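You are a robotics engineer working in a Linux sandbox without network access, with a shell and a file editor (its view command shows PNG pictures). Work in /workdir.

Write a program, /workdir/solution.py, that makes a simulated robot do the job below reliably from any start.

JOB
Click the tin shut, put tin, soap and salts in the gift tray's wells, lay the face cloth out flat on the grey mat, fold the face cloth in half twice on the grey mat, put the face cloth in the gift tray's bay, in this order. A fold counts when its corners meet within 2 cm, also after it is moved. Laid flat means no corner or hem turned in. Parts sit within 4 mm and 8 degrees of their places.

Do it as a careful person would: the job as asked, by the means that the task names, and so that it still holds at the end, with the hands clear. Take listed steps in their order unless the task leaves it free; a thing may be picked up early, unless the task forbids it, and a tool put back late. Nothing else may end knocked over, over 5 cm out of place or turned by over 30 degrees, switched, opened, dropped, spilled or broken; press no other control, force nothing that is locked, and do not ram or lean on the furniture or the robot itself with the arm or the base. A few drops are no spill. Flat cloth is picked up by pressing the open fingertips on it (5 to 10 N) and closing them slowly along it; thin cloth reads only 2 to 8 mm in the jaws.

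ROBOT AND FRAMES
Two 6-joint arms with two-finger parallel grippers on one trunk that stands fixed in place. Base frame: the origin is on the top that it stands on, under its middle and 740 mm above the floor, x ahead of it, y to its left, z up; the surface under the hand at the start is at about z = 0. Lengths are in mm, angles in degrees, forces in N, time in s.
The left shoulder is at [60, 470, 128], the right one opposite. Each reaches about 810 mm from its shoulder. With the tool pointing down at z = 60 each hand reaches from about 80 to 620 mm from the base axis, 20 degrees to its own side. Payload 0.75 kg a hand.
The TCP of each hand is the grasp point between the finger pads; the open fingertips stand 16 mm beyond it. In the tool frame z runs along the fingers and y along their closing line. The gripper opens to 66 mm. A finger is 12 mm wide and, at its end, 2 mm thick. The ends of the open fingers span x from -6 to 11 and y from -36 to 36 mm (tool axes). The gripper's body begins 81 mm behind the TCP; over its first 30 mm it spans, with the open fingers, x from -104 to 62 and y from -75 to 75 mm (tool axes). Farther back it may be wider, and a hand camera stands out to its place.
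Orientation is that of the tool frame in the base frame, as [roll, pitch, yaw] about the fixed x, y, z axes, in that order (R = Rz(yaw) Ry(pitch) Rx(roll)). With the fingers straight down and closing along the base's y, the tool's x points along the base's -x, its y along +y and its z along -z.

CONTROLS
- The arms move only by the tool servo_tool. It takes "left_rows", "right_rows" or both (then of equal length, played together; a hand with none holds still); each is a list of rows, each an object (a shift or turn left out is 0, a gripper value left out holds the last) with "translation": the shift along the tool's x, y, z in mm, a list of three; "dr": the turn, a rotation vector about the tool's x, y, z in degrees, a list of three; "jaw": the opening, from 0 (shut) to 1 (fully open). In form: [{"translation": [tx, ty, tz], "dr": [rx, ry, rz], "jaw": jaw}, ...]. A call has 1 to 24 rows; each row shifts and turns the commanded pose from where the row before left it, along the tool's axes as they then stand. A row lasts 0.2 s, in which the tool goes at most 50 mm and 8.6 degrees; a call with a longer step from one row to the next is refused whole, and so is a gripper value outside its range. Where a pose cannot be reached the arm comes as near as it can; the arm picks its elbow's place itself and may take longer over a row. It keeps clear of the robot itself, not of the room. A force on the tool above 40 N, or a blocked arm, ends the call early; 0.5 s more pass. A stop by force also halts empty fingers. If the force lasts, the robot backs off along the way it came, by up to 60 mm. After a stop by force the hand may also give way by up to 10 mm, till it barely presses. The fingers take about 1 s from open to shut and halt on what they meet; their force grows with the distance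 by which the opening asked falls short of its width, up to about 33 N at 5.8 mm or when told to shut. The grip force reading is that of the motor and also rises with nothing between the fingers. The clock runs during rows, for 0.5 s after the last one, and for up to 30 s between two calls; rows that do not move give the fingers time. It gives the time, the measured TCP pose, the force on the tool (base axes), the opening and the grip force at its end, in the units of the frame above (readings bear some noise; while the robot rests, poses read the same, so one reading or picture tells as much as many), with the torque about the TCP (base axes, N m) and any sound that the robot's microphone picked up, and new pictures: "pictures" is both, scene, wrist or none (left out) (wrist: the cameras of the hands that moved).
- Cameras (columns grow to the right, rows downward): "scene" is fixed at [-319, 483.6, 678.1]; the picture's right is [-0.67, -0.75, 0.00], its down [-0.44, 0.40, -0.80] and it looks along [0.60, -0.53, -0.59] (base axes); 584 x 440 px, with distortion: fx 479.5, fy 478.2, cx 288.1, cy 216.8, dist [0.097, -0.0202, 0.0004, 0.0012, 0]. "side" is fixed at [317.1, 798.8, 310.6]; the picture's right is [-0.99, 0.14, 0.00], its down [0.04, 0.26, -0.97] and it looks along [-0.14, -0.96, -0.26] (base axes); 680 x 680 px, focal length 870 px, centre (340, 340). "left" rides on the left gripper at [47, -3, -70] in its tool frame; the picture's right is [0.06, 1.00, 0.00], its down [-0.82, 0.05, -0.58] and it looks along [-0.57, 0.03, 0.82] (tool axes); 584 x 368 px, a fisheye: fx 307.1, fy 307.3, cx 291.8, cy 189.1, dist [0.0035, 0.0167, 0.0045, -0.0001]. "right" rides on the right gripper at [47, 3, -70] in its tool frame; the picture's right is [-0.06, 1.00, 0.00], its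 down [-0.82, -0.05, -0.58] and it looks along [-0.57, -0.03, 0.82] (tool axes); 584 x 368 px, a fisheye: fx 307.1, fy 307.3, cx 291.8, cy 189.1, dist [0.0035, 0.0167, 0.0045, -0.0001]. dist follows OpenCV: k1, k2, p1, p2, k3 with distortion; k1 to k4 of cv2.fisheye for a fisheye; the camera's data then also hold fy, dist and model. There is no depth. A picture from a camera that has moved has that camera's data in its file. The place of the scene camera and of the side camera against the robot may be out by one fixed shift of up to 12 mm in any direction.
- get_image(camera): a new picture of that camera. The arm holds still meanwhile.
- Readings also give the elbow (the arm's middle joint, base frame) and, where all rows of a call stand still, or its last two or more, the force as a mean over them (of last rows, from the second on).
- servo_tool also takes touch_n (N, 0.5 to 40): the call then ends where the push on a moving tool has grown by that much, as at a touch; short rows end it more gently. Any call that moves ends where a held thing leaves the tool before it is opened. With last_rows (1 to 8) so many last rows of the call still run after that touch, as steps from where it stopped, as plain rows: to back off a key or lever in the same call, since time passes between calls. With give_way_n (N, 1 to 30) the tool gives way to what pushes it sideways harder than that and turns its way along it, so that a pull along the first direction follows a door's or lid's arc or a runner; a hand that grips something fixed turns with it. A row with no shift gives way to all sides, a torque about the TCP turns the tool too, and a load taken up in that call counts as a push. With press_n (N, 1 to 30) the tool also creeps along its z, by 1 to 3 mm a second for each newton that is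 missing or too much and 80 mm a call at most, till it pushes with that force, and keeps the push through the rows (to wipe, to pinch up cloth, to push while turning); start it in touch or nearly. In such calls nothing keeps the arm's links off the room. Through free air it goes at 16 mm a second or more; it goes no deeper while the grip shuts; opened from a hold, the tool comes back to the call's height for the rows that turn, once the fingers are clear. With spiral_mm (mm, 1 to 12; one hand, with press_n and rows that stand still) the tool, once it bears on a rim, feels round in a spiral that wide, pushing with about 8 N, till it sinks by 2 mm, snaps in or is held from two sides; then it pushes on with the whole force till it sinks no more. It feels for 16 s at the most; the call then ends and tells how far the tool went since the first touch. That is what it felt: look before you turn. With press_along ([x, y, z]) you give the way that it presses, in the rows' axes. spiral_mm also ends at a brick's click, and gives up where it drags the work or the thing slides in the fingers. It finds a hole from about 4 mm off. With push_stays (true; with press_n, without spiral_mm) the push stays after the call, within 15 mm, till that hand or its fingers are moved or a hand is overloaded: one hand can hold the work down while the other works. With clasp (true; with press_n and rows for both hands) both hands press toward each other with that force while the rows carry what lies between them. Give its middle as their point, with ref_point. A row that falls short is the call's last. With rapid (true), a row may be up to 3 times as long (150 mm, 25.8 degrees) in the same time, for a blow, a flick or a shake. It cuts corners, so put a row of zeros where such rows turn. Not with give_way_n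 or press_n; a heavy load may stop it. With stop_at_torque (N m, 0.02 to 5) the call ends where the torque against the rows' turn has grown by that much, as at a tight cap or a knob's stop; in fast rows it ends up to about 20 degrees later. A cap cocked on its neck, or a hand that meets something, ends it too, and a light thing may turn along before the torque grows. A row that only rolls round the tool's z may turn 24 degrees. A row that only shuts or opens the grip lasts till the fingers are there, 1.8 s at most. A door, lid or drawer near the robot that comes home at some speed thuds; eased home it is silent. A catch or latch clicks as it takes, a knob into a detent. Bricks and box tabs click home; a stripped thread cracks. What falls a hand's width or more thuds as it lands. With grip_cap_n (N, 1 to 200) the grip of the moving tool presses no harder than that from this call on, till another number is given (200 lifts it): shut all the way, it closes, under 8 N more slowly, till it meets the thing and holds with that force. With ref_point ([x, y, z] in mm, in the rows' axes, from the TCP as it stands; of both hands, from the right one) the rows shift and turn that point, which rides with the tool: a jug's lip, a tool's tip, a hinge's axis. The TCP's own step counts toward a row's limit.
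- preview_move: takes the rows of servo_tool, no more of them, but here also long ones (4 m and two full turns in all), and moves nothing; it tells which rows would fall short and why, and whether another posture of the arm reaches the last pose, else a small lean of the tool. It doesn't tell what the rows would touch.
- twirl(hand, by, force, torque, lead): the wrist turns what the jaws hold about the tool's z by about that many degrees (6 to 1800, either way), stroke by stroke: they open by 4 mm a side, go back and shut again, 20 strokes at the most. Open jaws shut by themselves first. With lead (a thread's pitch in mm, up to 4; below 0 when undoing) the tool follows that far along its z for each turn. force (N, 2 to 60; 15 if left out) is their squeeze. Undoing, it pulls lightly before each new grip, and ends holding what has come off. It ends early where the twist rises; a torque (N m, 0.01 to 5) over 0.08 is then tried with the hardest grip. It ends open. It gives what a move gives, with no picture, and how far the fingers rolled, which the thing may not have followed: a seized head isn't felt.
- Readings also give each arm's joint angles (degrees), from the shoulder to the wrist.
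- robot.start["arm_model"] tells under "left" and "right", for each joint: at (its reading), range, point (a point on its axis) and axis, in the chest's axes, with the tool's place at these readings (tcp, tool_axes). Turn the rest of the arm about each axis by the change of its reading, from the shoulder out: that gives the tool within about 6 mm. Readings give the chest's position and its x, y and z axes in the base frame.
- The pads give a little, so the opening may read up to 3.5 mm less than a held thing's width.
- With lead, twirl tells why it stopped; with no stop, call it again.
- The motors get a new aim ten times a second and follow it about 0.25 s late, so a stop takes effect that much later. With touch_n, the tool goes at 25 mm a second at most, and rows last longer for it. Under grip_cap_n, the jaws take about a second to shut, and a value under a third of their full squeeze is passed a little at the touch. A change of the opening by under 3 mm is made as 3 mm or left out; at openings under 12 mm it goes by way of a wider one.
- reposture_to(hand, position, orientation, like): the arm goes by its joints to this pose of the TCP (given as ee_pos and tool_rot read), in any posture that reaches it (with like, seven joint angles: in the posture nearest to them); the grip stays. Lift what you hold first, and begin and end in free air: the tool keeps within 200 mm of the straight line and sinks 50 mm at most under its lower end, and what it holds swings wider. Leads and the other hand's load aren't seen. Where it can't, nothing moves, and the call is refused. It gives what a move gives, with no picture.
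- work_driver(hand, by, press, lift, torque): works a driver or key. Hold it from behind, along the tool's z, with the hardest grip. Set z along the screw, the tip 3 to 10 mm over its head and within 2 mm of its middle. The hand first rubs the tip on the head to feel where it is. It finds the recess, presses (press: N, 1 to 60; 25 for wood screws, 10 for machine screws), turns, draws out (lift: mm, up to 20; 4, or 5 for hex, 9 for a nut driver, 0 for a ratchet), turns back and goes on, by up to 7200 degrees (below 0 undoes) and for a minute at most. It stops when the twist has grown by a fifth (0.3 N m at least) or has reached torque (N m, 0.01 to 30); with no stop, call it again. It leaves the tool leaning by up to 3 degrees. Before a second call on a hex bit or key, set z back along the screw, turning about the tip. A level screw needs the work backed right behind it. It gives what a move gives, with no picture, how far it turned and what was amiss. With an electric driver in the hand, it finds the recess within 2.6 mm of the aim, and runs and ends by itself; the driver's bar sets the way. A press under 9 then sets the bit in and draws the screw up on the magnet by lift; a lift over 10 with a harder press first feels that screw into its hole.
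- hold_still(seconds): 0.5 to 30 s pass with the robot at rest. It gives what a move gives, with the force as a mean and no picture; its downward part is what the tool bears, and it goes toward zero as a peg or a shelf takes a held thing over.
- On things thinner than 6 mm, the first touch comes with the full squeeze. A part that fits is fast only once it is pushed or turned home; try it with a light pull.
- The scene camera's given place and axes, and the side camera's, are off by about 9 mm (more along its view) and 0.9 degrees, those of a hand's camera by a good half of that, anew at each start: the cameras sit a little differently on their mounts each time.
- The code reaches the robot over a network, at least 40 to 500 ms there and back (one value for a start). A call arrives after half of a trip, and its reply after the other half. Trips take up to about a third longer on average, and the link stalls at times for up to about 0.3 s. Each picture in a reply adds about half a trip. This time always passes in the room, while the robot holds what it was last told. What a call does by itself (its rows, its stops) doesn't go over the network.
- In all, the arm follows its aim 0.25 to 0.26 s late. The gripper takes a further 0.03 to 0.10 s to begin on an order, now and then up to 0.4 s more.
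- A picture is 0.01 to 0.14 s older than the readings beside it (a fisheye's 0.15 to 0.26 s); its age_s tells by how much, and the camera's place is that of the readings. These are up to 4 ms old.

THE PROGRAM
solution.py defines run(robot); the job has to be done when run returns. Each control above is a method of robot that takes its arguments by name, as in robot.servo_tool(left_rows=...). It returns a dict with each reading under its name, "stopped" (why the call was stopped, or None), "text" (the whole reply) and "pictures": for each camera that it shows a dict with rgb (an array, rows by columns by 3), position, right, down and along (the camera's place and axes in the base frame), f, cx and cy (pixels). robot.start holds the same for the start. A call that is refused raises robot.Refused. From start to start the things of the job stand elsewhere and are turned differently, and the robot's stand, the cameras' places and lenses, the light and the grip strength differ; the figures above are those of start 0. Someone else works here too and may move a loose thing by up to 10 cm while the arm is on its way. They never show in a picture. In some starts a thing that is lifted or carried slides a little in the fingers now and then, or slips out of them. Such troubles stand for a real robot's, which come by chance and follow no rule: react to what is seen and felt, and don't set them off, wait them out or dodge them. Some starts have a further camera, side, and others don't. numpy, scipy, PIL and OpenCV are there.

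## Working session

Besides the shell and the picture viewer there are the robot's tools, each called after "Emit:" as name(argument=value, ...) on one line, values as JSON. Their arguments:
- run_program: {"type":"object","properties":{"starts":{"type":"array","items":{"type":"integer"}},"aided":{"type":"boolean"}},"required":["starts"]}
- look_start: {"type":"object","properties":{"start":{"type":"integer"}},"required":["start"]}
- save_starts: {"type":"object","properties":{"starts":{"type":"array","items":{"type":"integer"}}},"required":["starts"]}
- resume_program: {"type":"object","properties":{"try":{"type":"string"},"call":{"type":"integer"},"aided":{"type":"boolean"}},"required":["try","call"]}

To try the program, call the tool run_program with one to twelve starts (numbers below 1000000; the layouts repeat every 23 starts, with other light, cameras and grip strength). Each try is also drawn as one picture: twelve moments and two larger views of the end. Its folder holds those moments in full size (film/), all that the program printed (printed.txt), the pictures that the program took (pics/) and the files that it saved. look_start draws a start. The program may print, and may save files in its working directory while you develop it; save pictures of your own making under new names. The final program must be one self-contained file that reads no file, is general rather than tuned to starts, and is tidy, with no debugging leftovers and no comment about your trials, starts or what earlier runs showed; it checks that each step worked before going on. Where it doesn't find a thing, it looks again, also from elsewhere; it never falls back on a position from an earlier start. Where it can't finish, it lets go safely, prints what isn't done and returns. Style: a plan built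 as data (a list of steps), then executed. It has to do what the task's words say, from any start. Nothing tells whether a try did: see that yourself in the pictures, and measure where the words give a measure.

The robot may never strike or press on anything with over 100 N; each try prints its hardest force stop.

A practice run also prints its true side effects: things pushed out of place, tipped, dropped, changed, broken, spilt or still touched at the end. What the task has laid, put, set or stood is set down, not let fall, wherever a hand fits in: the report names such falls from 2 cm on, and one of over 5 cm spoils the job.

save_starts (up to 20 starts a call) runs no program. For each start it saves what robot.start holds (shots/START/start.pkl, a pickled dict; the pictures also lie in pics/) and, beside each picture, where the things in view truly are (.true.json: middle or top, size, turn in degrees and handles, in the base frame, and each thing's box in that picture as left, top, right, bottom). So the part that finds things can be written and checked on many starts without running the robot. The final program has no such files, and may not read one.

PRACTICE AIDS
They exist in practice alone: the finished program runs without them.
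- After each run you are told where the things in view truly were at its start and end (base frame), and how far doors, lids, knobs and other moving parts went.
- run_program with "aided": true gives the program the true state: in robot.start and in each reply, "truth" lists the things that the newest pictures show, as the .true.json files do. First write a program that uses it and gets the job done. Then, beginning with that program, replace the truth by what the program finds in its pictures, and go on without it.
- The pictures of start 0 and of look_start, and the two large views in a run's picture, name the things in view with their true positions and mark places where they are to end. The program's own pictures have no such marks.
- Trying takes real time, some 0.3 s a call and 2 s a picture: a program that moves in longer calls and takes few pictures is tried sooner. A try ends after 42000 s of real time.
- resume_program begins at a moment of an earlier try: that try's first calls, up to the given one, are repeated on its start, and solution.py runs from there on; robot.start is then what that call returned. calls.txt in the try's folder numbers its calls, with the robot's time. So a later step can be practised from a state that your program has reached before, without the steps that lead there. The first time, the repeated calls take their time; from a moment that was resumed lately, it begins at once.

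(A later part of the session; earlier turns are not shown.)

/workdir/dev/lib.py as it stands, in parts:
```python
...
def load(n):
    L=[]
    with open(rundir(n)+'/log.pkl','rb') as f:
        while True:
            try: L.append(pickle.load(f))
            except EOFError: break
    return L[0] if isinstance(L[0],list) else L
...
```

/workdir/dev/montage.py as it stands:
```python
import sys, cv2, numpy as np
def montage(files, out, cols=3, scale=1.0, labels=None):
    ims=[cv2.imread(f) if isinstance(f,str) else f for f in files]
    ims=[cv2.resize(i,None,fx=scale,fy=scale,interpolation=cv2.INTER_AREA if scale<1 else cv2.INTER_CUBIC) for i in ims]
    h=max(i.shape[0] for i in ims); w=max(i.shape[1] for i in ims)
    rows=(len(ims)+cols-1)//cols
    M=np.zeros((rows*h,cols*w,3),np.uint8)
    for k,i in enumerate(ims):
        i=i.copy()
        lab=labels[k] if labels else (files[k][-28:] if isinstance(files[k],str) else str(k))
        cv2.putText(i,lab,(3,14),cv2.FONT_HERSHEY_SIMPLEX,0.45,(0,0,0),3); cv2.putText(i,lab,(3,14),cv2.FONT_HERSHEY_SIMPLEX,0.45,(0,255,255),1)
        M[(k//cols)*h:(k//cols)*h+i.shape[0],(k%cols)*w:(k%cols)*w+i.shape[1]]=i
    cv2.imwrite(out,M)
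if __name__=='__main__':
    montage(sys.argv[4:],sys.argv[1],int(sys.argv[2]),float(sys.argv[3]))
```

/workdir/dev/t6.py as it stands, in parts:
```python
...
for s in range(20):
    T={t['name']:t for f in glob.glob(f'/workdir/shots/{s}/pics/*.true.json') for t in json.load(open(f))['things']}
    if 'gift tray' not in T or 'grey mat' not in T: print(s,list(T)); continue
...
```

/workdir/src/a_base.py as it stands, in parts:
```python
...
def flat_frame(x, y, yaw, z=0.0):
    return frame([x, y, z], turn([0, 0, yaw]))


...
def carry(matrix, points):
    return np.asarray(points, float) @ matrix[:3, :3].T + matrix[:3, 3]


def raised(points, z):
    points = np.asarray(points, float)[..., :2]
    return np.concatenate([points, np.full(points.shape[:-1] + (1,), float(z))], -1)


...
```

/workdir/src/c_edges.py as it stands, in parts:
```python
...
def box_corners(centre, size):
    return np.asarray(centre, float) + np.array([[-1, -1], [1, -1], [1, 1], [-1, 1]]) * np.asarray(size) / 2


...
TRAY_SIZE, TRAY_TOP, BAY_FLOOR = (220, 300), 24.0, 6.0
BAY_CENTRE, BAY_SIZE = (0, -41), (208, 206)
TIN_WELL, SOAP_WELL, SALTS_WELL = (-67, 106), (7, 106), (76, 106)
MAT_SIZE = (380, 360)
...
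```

```bash
cd /workdir; cat src/f_parts_view.py src/g_packer.py
```

```text
# ---------------------------------------------------------------- tin, lid, soap and salts in pictures

def tints(rgb, blur=0.9):
    """Redness, blueness and brightness (logarithmic) against the wood in the picture."""
    red, green, blue = np.moveaxis(np.log(cv2.GaussianBlur(rgb.astype(np.float32), (0, 0), blur) + 8), -1, 0)
    channels = np.array([red - green, blue - green, green])
    wood = (channels[1] < -0.17) & (channels[0] > 0.05) & (green > 4.2)
    return channels - (np.median(channels[:, wood], 1) if wood.sum() > 500 else np.array([0.18, -0.35, 5.2]))[:, None, None]


def ramp(values, low, high):
    return np.clip((values - low) / (high - low), 0, 1)


def is_teal(rgb):
    red, _, _ = tints(rgb)
    return ramp(-red, 0.1, 0.8)


def is_yellow(rgb):
    red, blue, light = tints(rgb)
    return ramp(-red - 0.25 * blue - 0.7 * np.maximum(blue, 0), 0.02, 0.14) * ramp(red, -0.45, -0.3) * ramp(light, -0.9, -0.6)


def is_scrub(rgb):
    red, blue, _ = tints(rgb)
    light = cv2.medianBlur(tints(rgb)[2].astype(np.float32), 5)
    return ramp(blue, 0.02, 0.26) * ramp(light, -0.15, 0.02) * ramp(-red, -0.15, -0.05) * ramp(red, -0.45, -0.3)


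def is_lilac(rgb):
    red, blue, light = tints(rgb)
    return ramp(blue, 0.04, 0.38) * ramp(red, -0.19, -0.13) * ramp(-red, -0.2, -0.1) * ramp(light, -1.2, -0.9)


def cylinder(radius, bottom, top, taper=0.0):
    return np.vstack([raised(ring_edge((0, 0), r, r / 8), z) for r, z in ((radius - taper, bottom), (radius, top))])


def rounded_box(size, radius):
    ways = unit(np.array([way for way in np.ndindex(5, 5, 5) if max(way) == 4 or min(way) == 0]) - 2.0)
    inner = np.asarray(size) / 2 - radius
    corners = np.vstack([ways[(ways * signs >= 0).all(1)] * radius + inner * signs
                         for signs in 2 * np.array(list(np.ndindex(2, 2, 2))) - 1])
    return corners + [0, 0, size[2] / 2]


class Part:
    """A small thing of one colour. Its frame stands on the middle of its foot; the jaws take it across x."""

    def __init__(self, name, size, grip_height, solid, colour, cap=None):
        self.name, self.grip_height, self.solid, self.colour, self.cap = name, grip_height, solid, colour, cap
        self.width, self.length, self.height = size
        self.round = self.width == self.length
        self.radius = self.width / 2 if self.round else math.hypot(self.width, self.length) / 2
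        self.bulk = cylinder(self.radius, 0, self.height) if self.round else solid

    def sunk(self, depth):
        """What shows of the part when it stands in a well."""
        part = copy.copy(self)
        part.solid = np.maximum(self.solid, [-np.inf, -np.inf, depth])
        return part


class PartView:
    """One part's colour in one picture. Fits come with a score from 0 to 1."""

    def __init__(self, part, camera):
        self.part, self.camera = part, camera
        signal = part.colour(camera.rgb).astype(np.float32)
        self.mask = signal > 0.5
        self.falling = cv2.GaussianBlur(-60 * signal, (0, 0), 0.8)
        self.clear = clear_mask(camera.rgb, 2, self.mask)

    def uncapped(self, place):
        return self.clear if self.part.cap is None else self.clear & ~cover(self.camera, carry(place, self.part.cap))

    def rim(self, place):
        """Points of the solid on its outline in the picture, with the outward normals there."""
        pixels = self.camera.pixels(carry(place, self.part.solid))
        order = cv2.convexHull(pixels.astype(np.float32), returnPoints=False)[:, 0]
        order = np.r_[order, order[0]]
        sides = np.diff(pixels[order], axis=0)
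        along = np.r_[0, np.cumsum(norm(sides))]
        marks = (np.arange(90) + 0.5) * along[-1] / 90
        points = np.stack([np.interp(marks, along, values) for values in self.part.solid[order].T], -1)
        return points, -across(unit(sides))[np.searchsorted(along, marks) - 1]

    def score(self, place):
        inside, clear = cover(self.camera, carry(place, self.part.solid)), self.uncapped(place)
        around = ndimage.binary_dilation(inside, iterations=max(3, round(0.12 * math.sqrt(inside.sum())))) & ~inside
        if (inside & clear).sum() < 0.2 * max(inside.sum(), 300) or not (around & clear).any():
            return 0.0
        return float(self.mask[inside & clear].mean() - self.mask[around & clear].mean())

    def refine(self, place, rises=False, reach=24):
        """Slide and turn the part on its foot, and raise it if allowed, till its outline fits."""
        slack = np.array([30, 30, 0.01 if self.part.round else 30, 30 if rises else 0.01])
        values = np.zeros(4)

        def pixels(points, values):
            return self.camera.pixels(carry(place @ flat_frame(*values), points))

        for span in [span for span in (24, 12, 8, 5, 3, 2) if span <= reach]:
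            points, normals = self.rim(place @ flat_frame(*values))
            found, weights = feel_edges(self.falling, self.uncapped(place @ flat_frame(*values)),
                                        pixels(points, values), normals, span)
            values = least_squares(lambda v: np.r_[weights * ((pixels(points, v) - found) * normals).sum(1), v / slack],
                                   values, loss="cauchy", f_scale=span / 4, max_nfev=12).x
        place = place @ flat_frame(*values)
        return place, self.score(place)

    def near(self, place, rises=False):
        return max((self.refine(place, rises, reach) for reach in (8, 24)), key=lambda fit: fit[1])

    def search(self, ground):
        """The best fit anywhere; `ground` gives the height to stand on at a point, or None."""
        labels, _ = ndimage.label(ndimage.binary_opening(self.mask & self.clear, np.ones((3, 3))))
        fits = [(None, 0.0)]
        for label in np.argsort(-np.bincount(labels.ravel())[1:])[:10]:
            pixels, z = np.argwhere(labels == label + 1)[:, ::-1], BAY_FLOOR
            for _ in range(2):
                if z is not None:
                    points = self.camera.on_plane(pixels, z + self.part.solid[:, 2].mean())[:, :2]
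                    z = ground(points.mean(0))
            if z is None:
                continue
            _, (first, second), angle = cv2.minAreaRect(points.astype(np.float32))
            place = flat_frame(*points.mean(0), angle + 90 * (first > second), z)
            if 0.2 < len(pixels) / max(cover(self.camera, carry(place, self.part.solid)).sum(), 100) < 1.8:
                fits.append(self.near(place))
        return max(fits, key=lambda fit: fit[1])


LID = Part("the lid", (52, 52, 12.5), 1.8, cylinder(25.3, 0, 12.3, 0.8), is_teal)
TIN = Part("the open tin", (50, 50, 34), 16, cylinder(23.5, 33, 33.1), is_scrub)
SHUT_TIN = Part("the tin", (52, 52, 38.5), 17, cylinder(25.3, 26.2, 38.5, 0.8), is_teal)
SOAP = Part("the soap", (40, 60, 28), 14, rounded_box((40, 60, 28), 4), is_yellow)
SALTS = Part("the salts", (25, 25, 62), 25, cylinder(12.5, 0, 52), is_lilac, cylinder(12.5, 51, 63))
WELLS = {SHUT_TIN: (TIN_WELL, 12.0), SOAP: (SOAP_WELL, 10.0), SALTS: (SALTS_WELL, 18.0)}


# ---------------------------------------------------------------- handling tin, lid, soap and salts

def distance_to_leg(point, start, end):
    way = end - start
    return norm(start + way * np.clip((point - start) @ way / (way @ way + 1e-9), 0, 1) - point)


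def outside_box(points, centre, size):
    """How far points lie outside a box; below 0 inside it."""
    return (np.abs(points[..., :2] - np.asarray(centre)) - np.asarray(size) / 2).max(-1)


class Hold:
    """A part in the jaws: its frame in the tool's, and how the camera saw it when it was taken."""

    def __init__(self, part, local, seen):
        self.part, self.local, self.seen = part, local, seen

    def pose(self, foot, yaw):
        """The hand's pose that has the part's foot at this point."""
        pose = stance(foot, foot[2], yaw)
        pose[:3] += foot - (tool_frame(pose) @ self.local)[:3, 3]
        return pose


class Packer:
    """The left hand's work with the small parts."""

    VIEWS = ((270, 60, -5), (270, -60, -5), (330, 150, -15), (330, -130, -15), (400, 0, -25), (400, 120, -30))

    def __init__(self, world):
        self.world, self.rig, self.arm = world, world.rig, world.rig.left
        self.places = {}
        self.seated = set()

    # ------------------------------------------------------------ seeing

    def ground(self, point):
        """The height of what a part would stand on at a point; None far from the tray."""
        local = carry(inverse(self.world.tray), raised(point, 0))
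        if outside_box(local, (0, 0), TRAY_SIZE) > 0:
            return 0.0 if norm(local) < 350 and norm(point[:2]) > 65 else None
        return BAY_FLOOR if outside_box(local, BAY_CENTRE, BAY_SIZE) < 0 else TRAY_TOP

    def well(self, part):
        centre, depth = WELLS[part]
        return self.world.tray @ flat_frame(*centre, 0, TRAY_TOP - depth)

    def picture(self, hold=None, search=False):
        """The newest picture; the tray's place is brought up to date from it."""
        camera = self.world.camera(self.arm)
        places = dict(self.places)
        if hold:
            places[hold.part] = self.arm.true_tool() @ hold.local
        hidden = sum(cover(camera, carry(place, part.bulk)) for part, place in places.items()) > 0
        self.tray_seen = self.world.follow_tray(camera, hidden, search)
        self.places.update({part: self.well(part) for part in self.seated})
        return camera

    def spot(self, part, camera, hold=None):
        """Update a part's place from a picture; False if it does not show."""
        view = PartView(part, camera)
        if hold:
            view.clear &= ~ndimage.binary_dilation(hold.part.colour(camera.rgb) > 0.3, iterations=3)
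        place, score = view.near(self.places[part]) if part in self.places else (None, 0.0)
        if score < 0.8:
            place, score = max((place, score), view.search(self.ground), key=lambda fit: fit[1])
        print("   spot", part.name, "%.2f" % score, None if place is None else carry(inverse(self.world.tray), place[:3, 3]))  # DEBUG
        if score > 0.55:
            self.places[part] = place
        return score > 0.55

    def find(self, *parts):
        """Look over the tray, from further places if need be, till all these parts have shown."""
        missing = set(parts)
        for distance, twist, tilt in self.VIEWS:
            if self.world.look(self.arm, carry(self.world.tray, raised(BAY_CENTRE, 0)), distance, twist, tilt):
                camera = self.picture(search=True)
                for part in (set(self.places) | missing) - self.seated:
                    if self.tray_seen and self.spot(part, camera):
                        missing.discard(part)
                if self.tray_seen and not missing:
                    return
        raise Trouble(" and ".join(part.name for part in missing) + " could not be found")

    def in_jaws(self, part, local):
        """Where the newest picture shows the held part in the tool's frame, or None."""
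        camera = Camera(self.rig.reply["pictures"][self.arm.side])
        camera.place = self.arm.mount
        seen, score = PartView(part, camera).near(local, rises=True)
        print("   in jaws", "%.2f" % score, seen[:3, 3] - local[:3, 3], self.arm.gap)  # DEBUG
        return seen if score > 0.5 and self.arm.gap > part.width - 6 else None

    # ------------------------------------------------------------ planning

    def finger_room(self, part, pose, opening):
        """How far the opened fingers stay from the other parts and from the tray's walls."""
        fingers = pose[:2] + np.outer([-1, 1], across(heading(pose[3]))) * (opening / 2 + 3)
        room = [norm(fingers - place[:2, 3]).min() - other.radius - 6 - 0.3 * (place[2, 3] + other.height - pose[2])
                for other, place in self.places.items()
                if other is not part and place[2, 3] + other.height > pose[2] - 3
                and norm(place[:2, 3] - pose[:2]) > 15]
        if pose[2] < TRAY_TOP + 1.5:
            local = carry(inverse(self.world.tray), raised(fingers, 0))
            walls = np.maximum(-outside_box(local, BAY_CENTRE, BAY_SIZE), outside_box(local, (0, 0), TRAY_SIZE))
            room.append(walls.min() - 7)
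        return min(room + [10.0])

    def best_stance(self, part, place, opening, goal=None):
        """The hand's pose for a part at `place` that also suits `goal`; a round part is not turned on the way."""
        goal = place if goal is None else goal
        spin = 0 if part.round else wrap(bearing(goal[:, 1]) - bearing(place[:, 1]), 180)
        over_walls = np.clip(TRAY_TOP + 2 - place[2, 3], part.grip_height, max(part.height - 8, part.grip_height))
        choices = []
        for more in range(0, 360, 15 if part.round else 180):
            yaw = self.arm.facing(place[:2, 3], bearing(place[:, 1]) + more)
            for height in {part.grip_height, over_walls}:
                first, last = (stance(spot[:2, 3], spot[2, 3] + height, yaw + turned)
                               for spot, turned in ((place, 0), (goal, spin)))
                room = min(self.finger_room(part, first, opening), self.finger_room(part, last, part.width + 12))
                choices.append((abs(yaw + spin / 2 - self.arm.outward(first)) / 60 + height / 4 - room, first, last))
        for _, first, last in sorted(choices, key=lambda choice: choice[0]):
            if self.world.can_stand(self.arm, first, 20) and self.world.can_stand(self.arm, last, 20):
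                return first
        if goal is place:
            raise Trouble(part.name + " is out of reach")
        return self.best_stance(part, place, opening)

    def route(self, hold, start, end):
        """A path of poses that keeps the held part and the fingers clear of the other parts."""
        foot = min((tool_frame(pose) @ hold.local)[2, 3] for pose in (start, end))
        tall = [(other, place) for other, place in self.places.items() if place[2, 3] + other.height > foot - 4]
        reach = max(hold.part.radius, hold.part.width / 2 + 12) + 5
        for side in sorted(range(-120, 121, 20), key=abs):
            middle = shifted((start + end) / 2, across(unit(end[:2] - start[:2])) * side)
            if self.world.can_stand(self.arm, middle) and all(
                    distance_to_leg(place[:2, 3], a[:2], b[:2]) > other.radius + reach
                    for other, place in tall for a, b in ((start, middle), (middle, end))):
                return [start, middle, end]
        rise = max([place[2, 3] + other.height + 8 - foot for other, place in tall] + [0])
        return [shifted(start, up=rise), shifted(end, up=rise), end]

    def free_spot(self, part):
        """The place in the bay that is farthest from its walls and from the other parts."""
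        def room(place):
            walls = -outside_box(carry(inverse(self.world.tray), place[:3, 3]), BAY_CENTRE, BAY_SIZE)
            return min([walls] + [norm(other[:2, 3] - place[:2, 3]) - 30
                                  for key, other in self.places.items() if key is not part])
        return max((self.world.tray @ flat_frame(BAY_CENTRE[0] + x, BAY_CENTRE[1] + y, 0, BAY_FLOOR)
                    for x in range(-50, 51, 25) for y in range(-50, 51, 25)), key=room)

    # ------------------------------------------------------------ acting

    def rise(self, jaw=None):
        pose = self.arm.goal
        self.rig.go(self.arm, shifted(pose, up=max(95 - pose[2], 30)), speed=120, jaw=jaw)

    def pick(self, part, goal=None):
        """Take a part after two close looks at it; None if it is not where it was or is not held."""
        arm, opening = self.arm, min(part.width + 20, FULL_GAP)
        grasp = self.best_stance(part, self.places[part], opening, goal)
        top = self.places[part][2, 3] + part.height
        hover = shifted(grasp, heading(grasp[3]) * (-35 if part is SALTS else 0), max(85, top + 25) - grasp[2])
        self.world.travel(arm, hover, height=95, jaw=FULL_GAP, rest=2, pictures="wrist")
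        for close in (False, True):
            before = self.places[part]
            if not self.spot(part, self.picture()) or norm((self.places[part] - before)[:2, 3]) > (4 if close else 15):
                self.rise()
                return None
            place = self.places[part]
            grasp[:2] = place[:2, 3]
            if not part.round:
                grasp[3] += wrap(bearing(place[:, 1]) - grasp[3], 180)
            if not close:
                self.rig.go(arm, shifted(grasp, up=top + 9 - grasp[2]), speed=90, rest=2, pictures="wrist")
        self.rig.lower(arm, grasp, (10, 4.5, 0), jaw=opening)
        self.rig.stay([arm], 3, jaw=0, pictures="wrist")
        local = inverse(arm.true_tool()) @ flat_frame(*place[:2, 3], arm.pose()[3] + 90, place[2, 3])
        local[1, 3] = 0
        seen = self.in_jaws(part, local)
        if seen is None:
            self.let_go(part)
            return None
        del self.places[part]
        return Hold(part, local, seen)

    def let_go(self, part):
        self.rig.stay([self.arm], jaw=min(part.width + 12, FULL_GAP))
        self.rise()

    def bring(self, hold, place, rim, aside=0.0):
        """Carry the held part over `place`, or `aside` of it, a little above `rim`; False if it is lost."""
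        arm, part, now = self.arm, hold.part, self.arm.goal
        yaw = now[3] + (0 if part.round else wrap(bearing(place[:, 1]) - now[3], 180))
        seated = hold.pose(place[:3, 3], yaw)
        if not self.world.can_stand(arm, seated) or self.finger_room(part, seated, part.width + 12) < 0:
            yaw = self.best_stance(part, place, part.width + 12)[3]
        point = place[:2, 3] + heading(yaw) * aside
        tops = [other[2, 3] + key.height - 6 for key, other in self.places.items()
                if aside and norm(other[:2, 3] - point) < key.radius + part.radius + 15]
        end = hold.pose(raised(point, max(rim, TRAY_TOP, *tops) + 14), yaw)
        start = shifted(now, up=max(end[2] - now[2], 0))
        return self.rig.go(arm, start, *self.route(hold, start, end), speed=90, rest=2, pictures="wrist")

    def slide(self, hold):
        """Allow for what the part has slid in the jaws; how far it slid, or None if it is gone."""
        seen = self.in_jaws(hold.part, hold.seen) if self.arm.side in self.rig.reply["pictures"] else None
        if seen is None:
            return None
        slid = (seen - hold.seen)[:3, 3] * [1, 0, 1]
        if norm(slid) > 1.2:
            hold.local, hold.seen = frame(slid) @ hold.local, seen
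        return norm(slid)

    def feel_in(self, hold, place, rim):
        """Lower the part into a seat, circling lightly on its rim; True if it got down to `place`."""
        arm = self.arm
        yaw = arm.goal[3] + (0 if hold.part.round else wrap(bearing(place[:, 1]) - arm.goal[3], 180))
        mouth, depth = hold.pose(raised(place[:2, 3], rim), yaw), rim - place[2, 3]
        circles = [shifted(mouth, heading(45 * k) * (1.2 + 0.11 * k), -2 - 0.09 * k) for k in range(16)]
        if not (self.rig.lower(arm, mouth, (9.5, 5.5, 2)) and self.rig.play(
                {arm: [mouth] + [shifted(mouth, up=-2)] * 2 + circles + [shifted(mouth, up=-5)] * 3})):
            return False
        print("   felt", arm.pose() - mouth, arm.force)  # DEBUG
        if arm.pose()[2] > mouth[2] - 2.2:
            return False
        mouth[:2] = (mouth[:2] + arm.pose()[:2]) / 2
        self.rig.lower(arm, mouth, (-depth,))
        print("   down", arm.pose() - mouth, arm.force)  # DEBUG
        return arm.pose()[2] < mouth[2] - depth + 2.5

    def set_down(self, hold):
        """Put the held part back on the bay's floor."""
        place = self.free_spot(hold.part)
        if self.bring(hold, place, TRAY_TOP) and self.slide(hold) is not None:
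            self.rig.lower(self.arm, hold.pose(place[:3, 3], self.arm.goal[3]), (6, -1))
        self.places[hold.part] = place
        self.let_go(hold.part)

    def seat(self, part):
        """The frame that a part is to get to, and the height of the rim round it."""
        if part is LID:
            tin = self.places[TIN]
            return tin @ frame([0, 0, TIN.height - 6.5]), tin[2, 3] + TIN.height
        return self.well(part), TRAY_TOP

    def deliver(self, part):
        """Carry a part into its seat, which is looked at once more on the way, and let it go."""
        hold = self.pick(part, self.seat(part)[0])
        if hold is None:
            return False
        touched = False
        for _ in range(4):
            place, rim = self.seat(part)
            self.bring(hold, place, rim, 40 if part is LID else 0)
            slid = self.slide(hold)
            if slid is None:
                self.rise(jaw=FULL_GAP)
                return False
            camera = self.picture(hold, search=True)
            if not (self.spot(TIN, camera, hold) if part is LID else self.tray_seen) or (touched and slid > 2.5):
                break
            if norm((self.seat(part)[0] - place)[:2, 3]) > 10:
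                continue
            place, rim = self.seat(part)
            if part is LID and not (self.bring(hold, place, rim) and self.slide(hold) is not None):
                continue
            if self.feel_in(hold, place, rim):
                self.let_go(part)
                return True
            touched = True
        self.set_down(hold)
        return False

    # ------------------------------------------------------------ the steps

    def press_lid(self):
        """Press the lid home with shut fingers, harder till it snaps."""
        arm, place = self.arm, self.places[SHUT_TIN]
        touch = stance(place[:2, 3], place[2, 3] + SHUT_TIN.height + 2, arm.goal[3])
        self.world.travel(arm, shifted(touch, up=25), jaw=0, rest=4)
        self.rig.lower(arm, touch, (8, 2))
        snaps = self.rig.snaps
        for force in (14, 30):
            if self.rig.snaps == snaps:
                self.rig.stay([arm], 12, press_n=force)
        self.rise()

    def shut_tin(self):
        self.find(TIN, LID, SOAP, SALTS)
        for _ in range(5):
            snaps = self.rig.snaps
            if self.deliver(LID):
                self.places[SHUT_TIN] = self.places.pop(TIN)
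                if self.rig.snaps == snaps:
                    self.press_lid()
                if self.rig.snaps > snaps:
                    return
                self.places[TIN] = self.places.pop(SHUT_TIN)
                self.places[LID] = self.places[TIN] @ frame([0, 0, TIN.height - 4])
                hold = self.pick(LID)
                if hold:
                    self.set_down(hold)
            self.find(TIN, LID)
        raise Trouble("the tin did not click shut")

    def sits_in_well(self, part):
        """Whether a close look shows the part down in its well."""
        for _ in range(2):
            pose = self.best_stance(part, self.well(part), 0)
            self.world.travel(self.arm, stance(pose[:2] - heading(pose[3]) * 30, 100, pose[3]), height=100,
                              jaw=FULL_GAP, rest=2, pictures="wrist")
            before = self.world.tray
            camera = self.picture(search=True)
            if norm((self.world.tray - before)[:2, 3]) < 10:
                break
        place, score = PartView(part.sunk(WELLS[part][1]), camera).near(self.well(part), rises=True)
        off = inverse(self.well(part)) @ place
        print("!  sits", part.name, "%.2f" % score, off[:3, 3], "%.1f" % bearing(off[:, 0]))  # DEBUG
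        return score > 0.55 and norm(off[:2, 3]) < 5 and off[2, 3] < 0.65 * WELLS[part][1]

    def fill_well(self, part):
        for attempt in range(5):
            if attempt or part not in self.places:
                self.find(part)
            if self.deliver(part):
                self.places[part] = self.well(part)
                if self.sits_in_well(part):
                    self.seated.add(part)
                    return
            print("! again", part.name)  # DEBUG
        raise Trouble(part.name + " did not go into the well")
```

```bash
cd /workdir; cat dev/lib.py dev/seq.py dev/stage.py; cat shots/0/pics/000_scene.true.json | head -c 3000; ls runs/013_start1 runs/013_start1/pics | head -80
```

```text
import os
if os.path.exists('/workdir/tmp/m1.png'): os.remove('/workdir/tmp/m1.png')
import sys,glob,pickle,json; sys.path.insert(0,'/workdir/dev')
for _f in sorted(glob.glob('/workdir/src/[a-y]_*.py')): exec(compile(open(_f).read(),_f,'exec'))
from montage import montage
np.set_printoptions(suppress=True,linewidth=200,precision=2)
def rundir(n): return glob.glob('/workdir/runs/%03d_*'%n)[0] if isinstance(n,int) else n
def load(n):
    L=[]
    with open(rundir(n)+'/log.pkl','rb') as f:
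        while True:
            try: L.append(pickle.load(f))
            except EOFError: break
    return L[0] if isinstance(L[0],list) else L
def truth(reply,name): return next((t for t in reply.get('truth',[]) if t['name']==name),None)
def bgr(a): return np.ascontiguousarray(a[...,::-1])
class FakeRobot:
    def __init__(s,start): s.start=start
def read_cal(path):
    return eval([l for l in open(path+'/trace.txt') if l.startswith('CAL')][-1][4:])
def cam_of(L,k,side,cal):
    arm=Arm(side,L[0]['out']); o,m=cal[side[0].upper()]; arm.offsets=np.array(o); arm.mount=np.array(m); arm.update(L[k]['out'])
    c=Camera(L[k]['out']['pictures'][side]); c.place=arm.true_tool()@arm.mount; return c
def draw_view(v,im=None):
    c=v.camera; im=bgr(c.rgb).copy() if im is None else im
    for p,o in zip(c.pixels(raised(v.outline,3)),v.open): 
        x,y=np.round(p).astype(int)
        if 0<=y<im.shape[0] and 0<=x<im.shape[1]: im[y,x]=(0,255,0) if o else (0,0,255)
    for k in v.corners():
        a,b=np.round(c.pixels(raised([k.point,k.inside(30)],3))).astype(int); cv2.line(im,tuple(a),tuple(b),(255,0,0),1); cv2.putText(im,'%.1f'%k.flaw,tuple(a),0,.45,(255,255,255),1)
    return im
exec(open('/workdir/dev/lib.py').read())
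# usage: seq.py cols scale spec...   spec = run:start:cam[,cam]:first:last[:crop]  (call numbers as in trace.txt; negative = from the end)
ims=[];labs=[]
for spec in sys.argv[3:]:
    p=spec.split(':'); L=load('/workdir/runs/%03d_start%s'%(int(p[0]),p[1]) if p[1] else int(p[0])); a,b=int(p[3]),int(p[4])
    if a<0: a+=len(L)
    if b<0: b+=len(L)
    for i in range(a,min(b+1,len(L))):
        for c,pic in (L[i]['out'].get('pictures') or {}).items():
            if c in p[2].split(','):
                im=bgr(pic['rgb'])
                if len(p)>5: x0,y0,x1,y1=map(int,p[5].split(',')); im=im[y0:y1,x0:x1]
                elif c=='side': im=cv2.resize(im,None,fx=.65,fy=.65,interpolation=cv2.INTER_AREA)
                ims.append(im); labs.append('s%s #%d %s'%(p[1],i,c))
montage(ims,'/workdir/tmp/m1.png',int(sys.argv[1]),float(sys.argv[2]),labs); print(len(ims))
exec(open('/workdir/dev/lib.py').read())
# stage.py run starts cams cols scale [first_tag_index]: pictures (fixed cameras cropped round the cloth)
run=int(sys.argv[1]); ims=[];labs=[]
for s in sys.argv[2].split(','):
    L=load('/workdir/runs/%03d_start%s'%(run,s)); rng=[int(x) for x in sys.argv[6].split(':')] if len(sys.argv)>6 else [0,9999]
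    rng=[r+len(L) if r<0 else r for r in rng]
    for i,c in enumerate(L):
        if not rng[0]<=i<=rng[1]: continue
        for n,pic in (c['out'].get('pictures') or {}).items():
            if n not in sys.argv[3].split(','): continue
            im=bgr(pic['rgb'])
            if n in('side','scene'):
                cam=Camera(pic); t=truth(c['out'],'face cloth'); p=np.array(t['centre'] if t else [250,-150,20.]); p[2]=max(p[2],40)
                u,v=cam.pixels(p); r=cam.focal[0]*200/norm(p-cam.place[:3,3])
                M=np.array([[190/r,0,190-u*190/r],[0,190/r,140-v*190/r]]); im=cv2.warpAffine(im,M,(380,280),flags=cv2.INTER_CUBIC)
            else: im=cv2.resize(im[:330,68:516],(380,280),interpolation=cv2.INTER_AREA)
            ims.append(im); labs.append('s%s #%d %s'%(s,i,n))
montage(ims,'/workdir/tmp/m1.png',int(sys.argv[4]),float(sys.argv[5]),labs); print(len(ims))
{"time_s": 0.0, "things": [{"name": "scrub tin", "centre": [314.0, 137.0, 23.0], "size": [50.0, 50.0, 34.0], "yaw": 147.0, "tilt": 0, "foot_top_z": [6.0, 40.0], "box": [194, 269, 221, 297]}, {"name": "soap bar", "centre": [282.0, 269.0, 20.0], "size": [40.0, 60.0, 28.0], "yaw": 139.0, "tilt": 0, "foot_top_z": [6.0, 34.0], "box": [137, 315, 176, 340]}, {"name": "bath salt tube", "centre": [228.0, 189.0, 37.0], "size": [25.0, 25.0, 62.0], "yaw": 147.0, "tilt": 0, "foot_top_z": [6.0, 68.0], "box": [201, 299, 218, 332]}, {"name": "tin lid", "centre": [364.0, 220.0, 12.0], "size": [52.0, 52.0, 12.0], "yaw": 147.0, "tilt": 0, "foot_top_z": [6.0, 19.0], "box": [145, 282, 173, 305]}, {"name": "face cloth", "centre": [283.0, -546.0, 22.0], "corners": [[188.0, -594.0, 5.0], [314.0, -646.0, 25.0], [316.0, -409.0, 3.0], [234.0, -437.0, 30.0]], "top_z": 60.0, "own_corners": [[252.0, -615.0, 6.0], [335.0, -558.0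, 3.0], [316.0, -409.0, 3.0], [188.0, -594.0, 5.0]], "lies_open": 0.33, "box": [379, 154, 453, 200]}, {"name": "grey mat", "top": [185.0, -160.0, 0.0], "size": [360.0, 380.0], "yaw": 90.0}, {"name": "gift tray's bay", "top": [300.0, 209.0, 6.0], "size": [208.0, 206.0], "yaw": 147.0}, {"name": "gift tray", "centre": [278.0, 174.0, 12.0], "size": [220.0, 300.0, 24.0], "yaw": 147.0, "tilt": 0, "foot_top_z": [0.0, 24.0], "box": [112, 257, 288, 369]}]}runs/013_start1:
calls.txt
film
film.png
log.pkl
pics
printed.txt
solution.py
trace.txt

runs/013_start1/pics:
000_left.json
000_left.png
000_right.json
000_right.png
000_scene.json
000_scene.png
000_side.json
000_side.png
004_right.json
004_right.png
009_right.json
009_right.png
012_right.json
012_right.png
014_scene.json
014_scene.png
021_left.json
021_left.png
021_right.json
021_right.png
024_left.json
024_left.png
024_right.json
024_right.png
026_side.json
026_side.png
027_left.json
027_left.png
027_right.json
027_right.png
028_left.json
028_left.png
028_right.json
028_right.png
031_side.json
031_side.png
037_left.json
037_left.png
037_right.json
037_right.png
040_side.json
040_side.png
046_left.json
046_left.png
046_right.json
046_right.png
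049_side.json
049_side.png
055_left.json
055_left.png
055_right.json
055_right.png
058_side.json
058_side.png
061_side.json
061_side.png
064_side.json
064_side.png
068_right.json
068_right.png
075_right.json
075_right.png
078_side.json
078_side.png
080_side.json
080_side.png
085_right.json
085_right.png
087_side.json
```

View /workdir/start0/pics/000_scene.png

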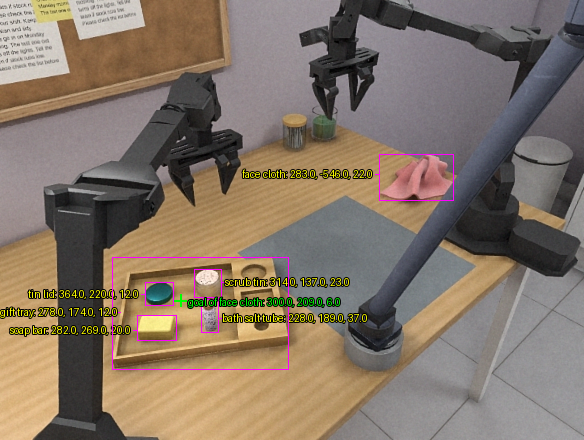

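```bash
cd /workdir; for s in 1 2 10 11 12 16 5 6 14 0 3 7; do echo "s$s: $(grep '^!' runs/013_start$s/trace.txt | tr '\n' '/' | cut -c1-700)"; done; python3 dev/stage.py 13 1,2,11 side,right 6 0.85 -32:9999
```

```text
s1: ! seen 1 3.5 1 3.8 0.67/! gaps 5.0 7.4/! flat 0 [114, 270, 259, 266, 373, 176] [3 3] 0.67/! forth [124, 273, 273, 261, 383, 192] [6 3] 0.77/! back [122, 260, 275, 261, 383, 187] 0.73/! gaps 6.8 4.4/! unreachable left [ 179.7 -115.2   52.  -142.9  -19.1   11.1]/! unreachable left [ 200.8 -143.1   26.  -142.9  -27.5   22.3]/! unreachable left [ 209.9 -155.1   18.  -142.9  -27.5   22.3]/! unreachable left [ 237.  -191.    53.  -142.9  -27.5   22.3]/! unreachable left [ 240.  -195.   100.  -142.9  -16.9    8.3]/! fold 1 35 meet [-98 -29   8] [-32 119   0] top 44.0/! f2 gap 1.4/! fold2 [[77, 176, 1], [17, 318, 0], [-32, 121, 0]] top 44.0/
s2: ! seen 1 2.4 4 2.5 0.7/! gaps 4.2 8.4/! flat 1 [157, 273, 194, 258, 356, 273] [9 5] 0.6/! forth [166, 274, 192, 264, 359, 282] [16  5] 0.61/! back [277, 279, 185, 270, 361, 351] 0.84/! gaps 3.6 6.5/! fold 1 20 meet [-94 -85   1] [ 12 -27   2] top 32.0/! f2 gap 8.8/! fold2 [[73, 38, 0], [-31, 31, 1], [23, -50, 8]] top 51.0/
s10: ! seen 4 2.1 2 2.8 0.64/! gaps 4.2 4.3/! flat 2 [219, 277, 218, 277, 362, 344] [3 3] 0.89/! forth [235, 268, 278, 274, 392, 352] [3 3] 0.97/! back [278, 278, 278, 272, 393, 389] 1.0/! gaps 6.8 6.5/! fold -1 45 meet [-7  5 -7] [-4  3 -6] top 37.0/! f2 gap 9.0/! fold2 [[-5, 33, -6], [-24, 9, -6], [-30, -1, -4]] top 41.0/
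s11: ! seen 5 3.2 3 2.0 0.75/! gaps 9.0 4.3/! flat 3 [270, 276, 264, 253, 386, 365] [5 4] 0.91/! forth [274, 269, 276, 277, 392, 383] [6 7] 1.0/! back [278, 278, 276, 275, 395, 388] 1.0/! gaps 6.8 6.8/! fold -1 35 meet [-8  4 -7] [-5  3 -5] top 27.0/! f2 gap 8.3/! fold2 [[6, 35, -14], [-17, 8, -13], [-19, -7, -14]] top 44.0/
s12: ! seen 1 2.4 3 1.6 0.87/! gaps 7.0 4.3/! flat 0 [263, 276, 242, 266, 374, 366] [3 3] 0.9/! forth [275, 268, 277, 279, 393, 384] [3 8] 1.0/! back [278, 277, 276, 277, 396, 388] 1.0/! gaps 6.0 6.5/! fold 1 20 meet [-10   7   2] [-19   9   7] top 28.0/! f2 gap 8.2/! fold2 [[-5, 19, -8], [-29, 61, -8], [-21, 13, 2]] top 38.0/
s16: ! seen 3 3.1 2 2.3 0.66/! gaps 5.1 8.5/! flat 1 [111, 277, 207, 276, 358, 262] [4 3] 0.73/! forth [274, 264, 276, 278, 390, 382] [3 3] 0.98/! back [279, 277, 276, 276, 395, 388] 0.99/! gaps 6.5 6.5/! fold 1 45 meet [-10   2   2] [-8  2  5] top 30.0/! f2 gap 8.5/! fold2 [[-6, 45, 2], [-18, 61, 0], [-23, 7, 0]] top 47.0/
s5: ! seen 1 3.7 5 2.4 0.58/! gaps 4.4 4.6/! flat 2 [213, 277, 222, 276, 360, 343] [3 3] 0.88/! forth [235, 268, 276, 272, 390, 351] [3 3] 0.99/! back [277, 278, 278, 275, 394, 390] 1.0/! gaps 7.0 7.0/! fold -1 35 meet [-9  9 -7] [ 5  7 -3] top 26.0/! f2 gap 8.2/! fold2 [[2, 51, -9], [-5, 7, -9], [-14, 0, -6]] top 37.0/
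s6: ! seen 2 2.5 4 1.7 0.64/! gaps 7.4 4.1/! flat 3 [104, 276, 213, 267, 371, 200] [3 3] 0.71/! forth [157, 275, 276, 262, 392, 270] [3 3] 0.9/! back [150, 274, 274, 267, 393, 264] 0.85/! gaps 6.4 6.2/! fold -1 20 meet [-51  58  -1] [111   8  -2] top 37.0/! f2 gap 9.0/! fold2 [[52, 44, -5], [39, 53, -5], [86, -6, -5]] top 52.0/
s14: ! seen 5 3.3 3 2.4 0.72/! gaps 7.2 4.7/! flat 0 [263, 277, 275, 274, 391, 379] [3 8] 0.99/! forth [275, 272, 278, 278, 392, 388] [3 8] 1.0/! back [278, 279, 278, 275, 395, 390] 1.0/! gaps 5.9 6.0/! fold 1 45 meet [-11   4   3] [-7  3 10] top 28.0/! f2 gap 8.3/! fold2 [[-9, 33, 0], [-27, 55, -1], [-16, 7, 3]] top 37.0/
s0: ! seen 3 2.7 3 2.4 0.7/! gaps 7.2 4.2/! flat 1 [110, 277, 206, 260, 363, 226] [5 3] 0.7/! forth [125, 273, 235, 267, 373, 249] [4 3] 0.73/! back [123, 267, 236, 269, 370, 249] 0.69/! fail fold pinch/
s3: ! seen 3 2.4 4 2.1 0.69/! gaps 4.9 7.6/! flat 2 [211, 276, 206, 277, 353, 339] [3 3] 0.86/! forth [218, 267, 278, 277, 390, 342] [3 3] 0.92/! back [213, 278, 278, 272, 387, 346] 0.93/! gaps 6.8 8.1/! fold -1 20 meet [-16  31  -5] [47 31  1] top 20.0/! f2 gap 10.8/! fold2 [[-1, 35, -15], [-27, 33, -15], [35, 25, -15]] top 32.0/
s7: ! seen 4 2.9 4 2.2 0.75/! gaps 6.8 4.8/! flat 3 [103, 274, 248, 276, 379, 197] [3 3] 0.71/! forth [132, 274, 275, 261, 389, 231] [3 3] 0.84/! back [117, 203, 273, 267, 364, 208] 0.68/! unreachable left [ 221.7 -214.1  175.  -132.5  -17.7  -20.2]/! gaps 8.2 4.0/! unreachable left [ 214.2 -207.4  125.  -132.5  -17.7  -20.2]/! unreachable left [ 132.6 -133.7   26.  -132.5   15.7  -50.3]/! fold -1 45 meet [-67  95   1] [55 86 -1] top 49.0/! fail fold2 pinch/
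36
```

View /workdir/tmp/m1.png

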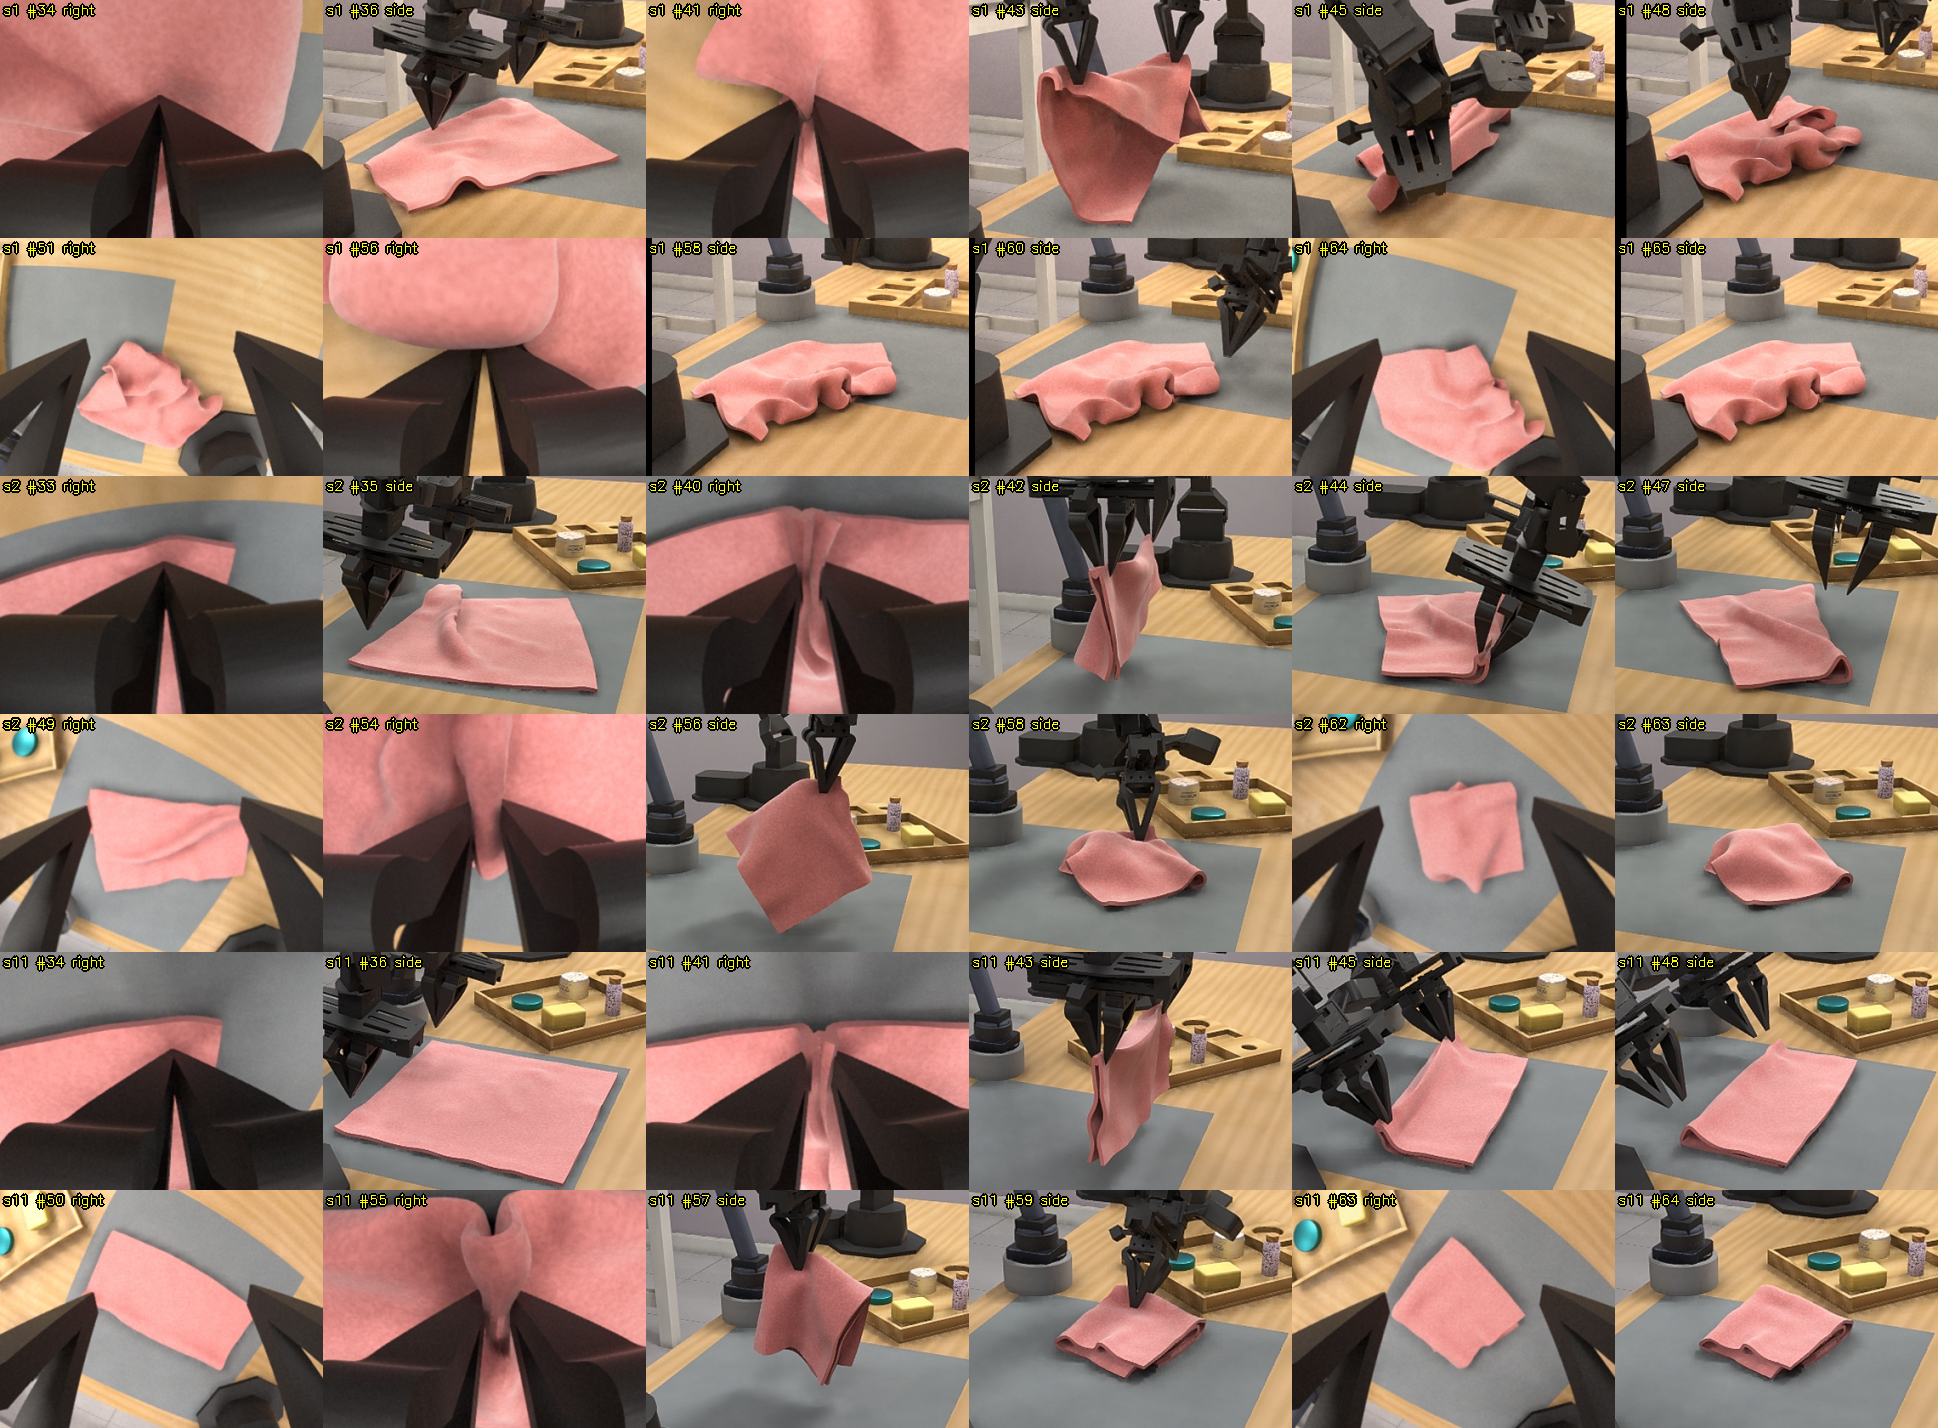

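```bash
cd /workdir; grep -l "left the tool" runs/*/trace.txt | tr '\n' ' '; echo; grep -h "left the tool" runs/00[5-8]*/trace.txt runs/01[23]*/trace.txt | cut -c1-260 | head; cat > dev/t21.py <<'EOF'
exec(open('/workdir/dev/lib.py').read())
ims=[];labs=[]
for s in range(20):
    T={}
    for f in glob.glob(f'/workdir/shots/{s}/pics/*.true.json'):
        for t in json.load(open(f))['things']: T[t['name']]=t
    im=np.full((330,230,3),255,np.uint8)
    def P(p): p=np.asarray(p,float); return np.stack([(p[...,0]+120)/3.6*1,(470-p[...,1])/3.6],-1).round().astype(np.int32)
    m=np.array(T['grey mat']['top'][:2]); cv2.fillPoly(im,[P(box_corners(m,MAT_SIZE))],(190,190,190))
    t=T['gift tray']; F=flat_frame(*t['centre'][:2],t['yaw'])
    cv2.fillPoly(im,[P(carry(F,raised(box_corners((0,0),TRAY_SIZE),0)))],(120,180,220)); cv2.polylines(im,[P(carry(F,raised(box_corners(BAY_CENTRE,BAY_SIZE),0)))],True,(0,0,0))
    for w,r in((TIN_WELL,26),(SOAP_WELL,25),(SALTS_WELL,13)): cv2.circle(im,tuple(P(carry(F,raised(w,0)))),int(r/3.6),(200,0,100) if r<20 else (0,100,0),-1)
    C=np.array(T['face cloth']['own_corners']); cv2.polylines(im,[P(np.array(T['face cloth']['corners']))],True,(150,100,255))
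    for k in (2,3): cv2.putText(im,str(k),tuple(P(C[k])),0,.4,(0,0,255),1)
    cv2.circle(im,tuple(P([0,0])),13,(0,0,0),-1)
    for y in(470,-470): cv2.circle(im,tuple(P([60,y])),29,(0,0,0),1)
    yl=m[1]+108; cv2.polylines(im,[P(box_corners((m[0]+38,yl-140),(280,280)))],True,(0,0,255))
    ims.append(im); labs.append('s%d'%s)
    print(s,'mat',m,'tray',t['centre'][:2],t['yaw'],'heap',T['face cloth']['centre'][:2],'c2',C[2,:2],[n for n in T if n not in('grey mat','gift tray','face cloth',"gift tray's bay",'scrub tin','soap bar','bath salt tube','tin lid')])
montage(ims,'/workdir/tmp/m1.png',7,1.0,labs)
EOF
python3 dev/t21.py
```

```text
runs/005_start10/trace.txt runs/005_start2/trace.txt runs/006_start10/trace.txt runs/006_start2/trace.txt runs/009_start2/trace.txt runs/011_start14/trace.txt runs/012_start1/trace.txt 
#31 t121.6 w418 R [ 300.8 -300.2  330.8] F[1. 2. 3.] g0.0/26 ['right'] stopped in row 10 (right hand): the held thing left the tool; the commanded pose is now the measured one
#27 t106.8 w352 R [ 394.9 -320.    65.6] F[1. 0. 1.] g0.0/26 ['right'] stopped in row 4 (right hand): the held thing left the tool; the commanded pose is now the measured one
#24 t69.0 w389 L [279.7 -90.6  57. ] F[-1.  3. -0.] g4.0/33 R [ 202.6 -282.2   76.4] F[-2. -2. -1.] g0.0/26  stopped in row 4 (right hand): the held thing left the tool; the commanded pose is now the measured one
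#23 t79.7 w480 L [ 303.1 -224.4   37.7] F[ 2. -5.  1.] g3.4/33 R [ 249.  -290.8   61.2] F[-2. -2. -0.] g0.0/26  stopped in row 4 (right hand): the held thing left the tool; the commanded pose is now the measured one
#9 t30.1 w190 R [ 314.7 -260.8   28.2] F[-1. -0. -1.] g0.0/23  stopped in row 4 (right hand): the held thing left the tool; the commanded pose is now the measured one
0 mat [ 185. -160.] tray [278.0, 174.0] 147.0 heap [283.0, -546.0] c2 [ 316. -409.] []
1 mat [ 185. -110.] tray [256.0, 136.0] 88.0 heap [306.0, -437.0] c2 [ 352. -302.] ['cotton bud pot']
2 mat [ 185. -110.] tray [286.0, 260.0] 31.0 heap [350.0, -418.0] c2 [ 419. -292.] []
3 mat [ 185. -210.] tray [250.0, 194.0] -96.0 heap [283.0, -552.0] c2 [ 284. -411.] []
4 mat [ 185. -210.] tray [196.0, 212.0] -86.0 heap [310.0, -505.0] c2 [ 335. -363.] ['cotton bud pot']
5 mat [185. -60.] tray [287.0, 223.0] 105.0 heap [271.0, -333.0] c2 [ 285. -192.] ['cotton bud pot']
6 mat [ 185. -110.] tray [234.0, 189.0] -172.0 heap [277.0, -406.0] c2 [ 301. -267.] ['cotton bud pot']
7 mat [ 185. -210.] tray [253.0, 185.0] -175.0 heap [316.0, -575.0] c2 [ 358. -439.] []Traceback (most recent call last):
  File "/workdir/dev/t21.py", line 10, in <module>
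    t=T['gift tray']; F=flat_frame(*t['centre'][:2],t['yaw'])
      ~^^^^^^^^^^^^^
KeyError: 'gift tray'
```

View /workdir/tmp/m1.png

```text
The path /workdir/tmp/m1.png does not exist. Please provide a valid path.
```

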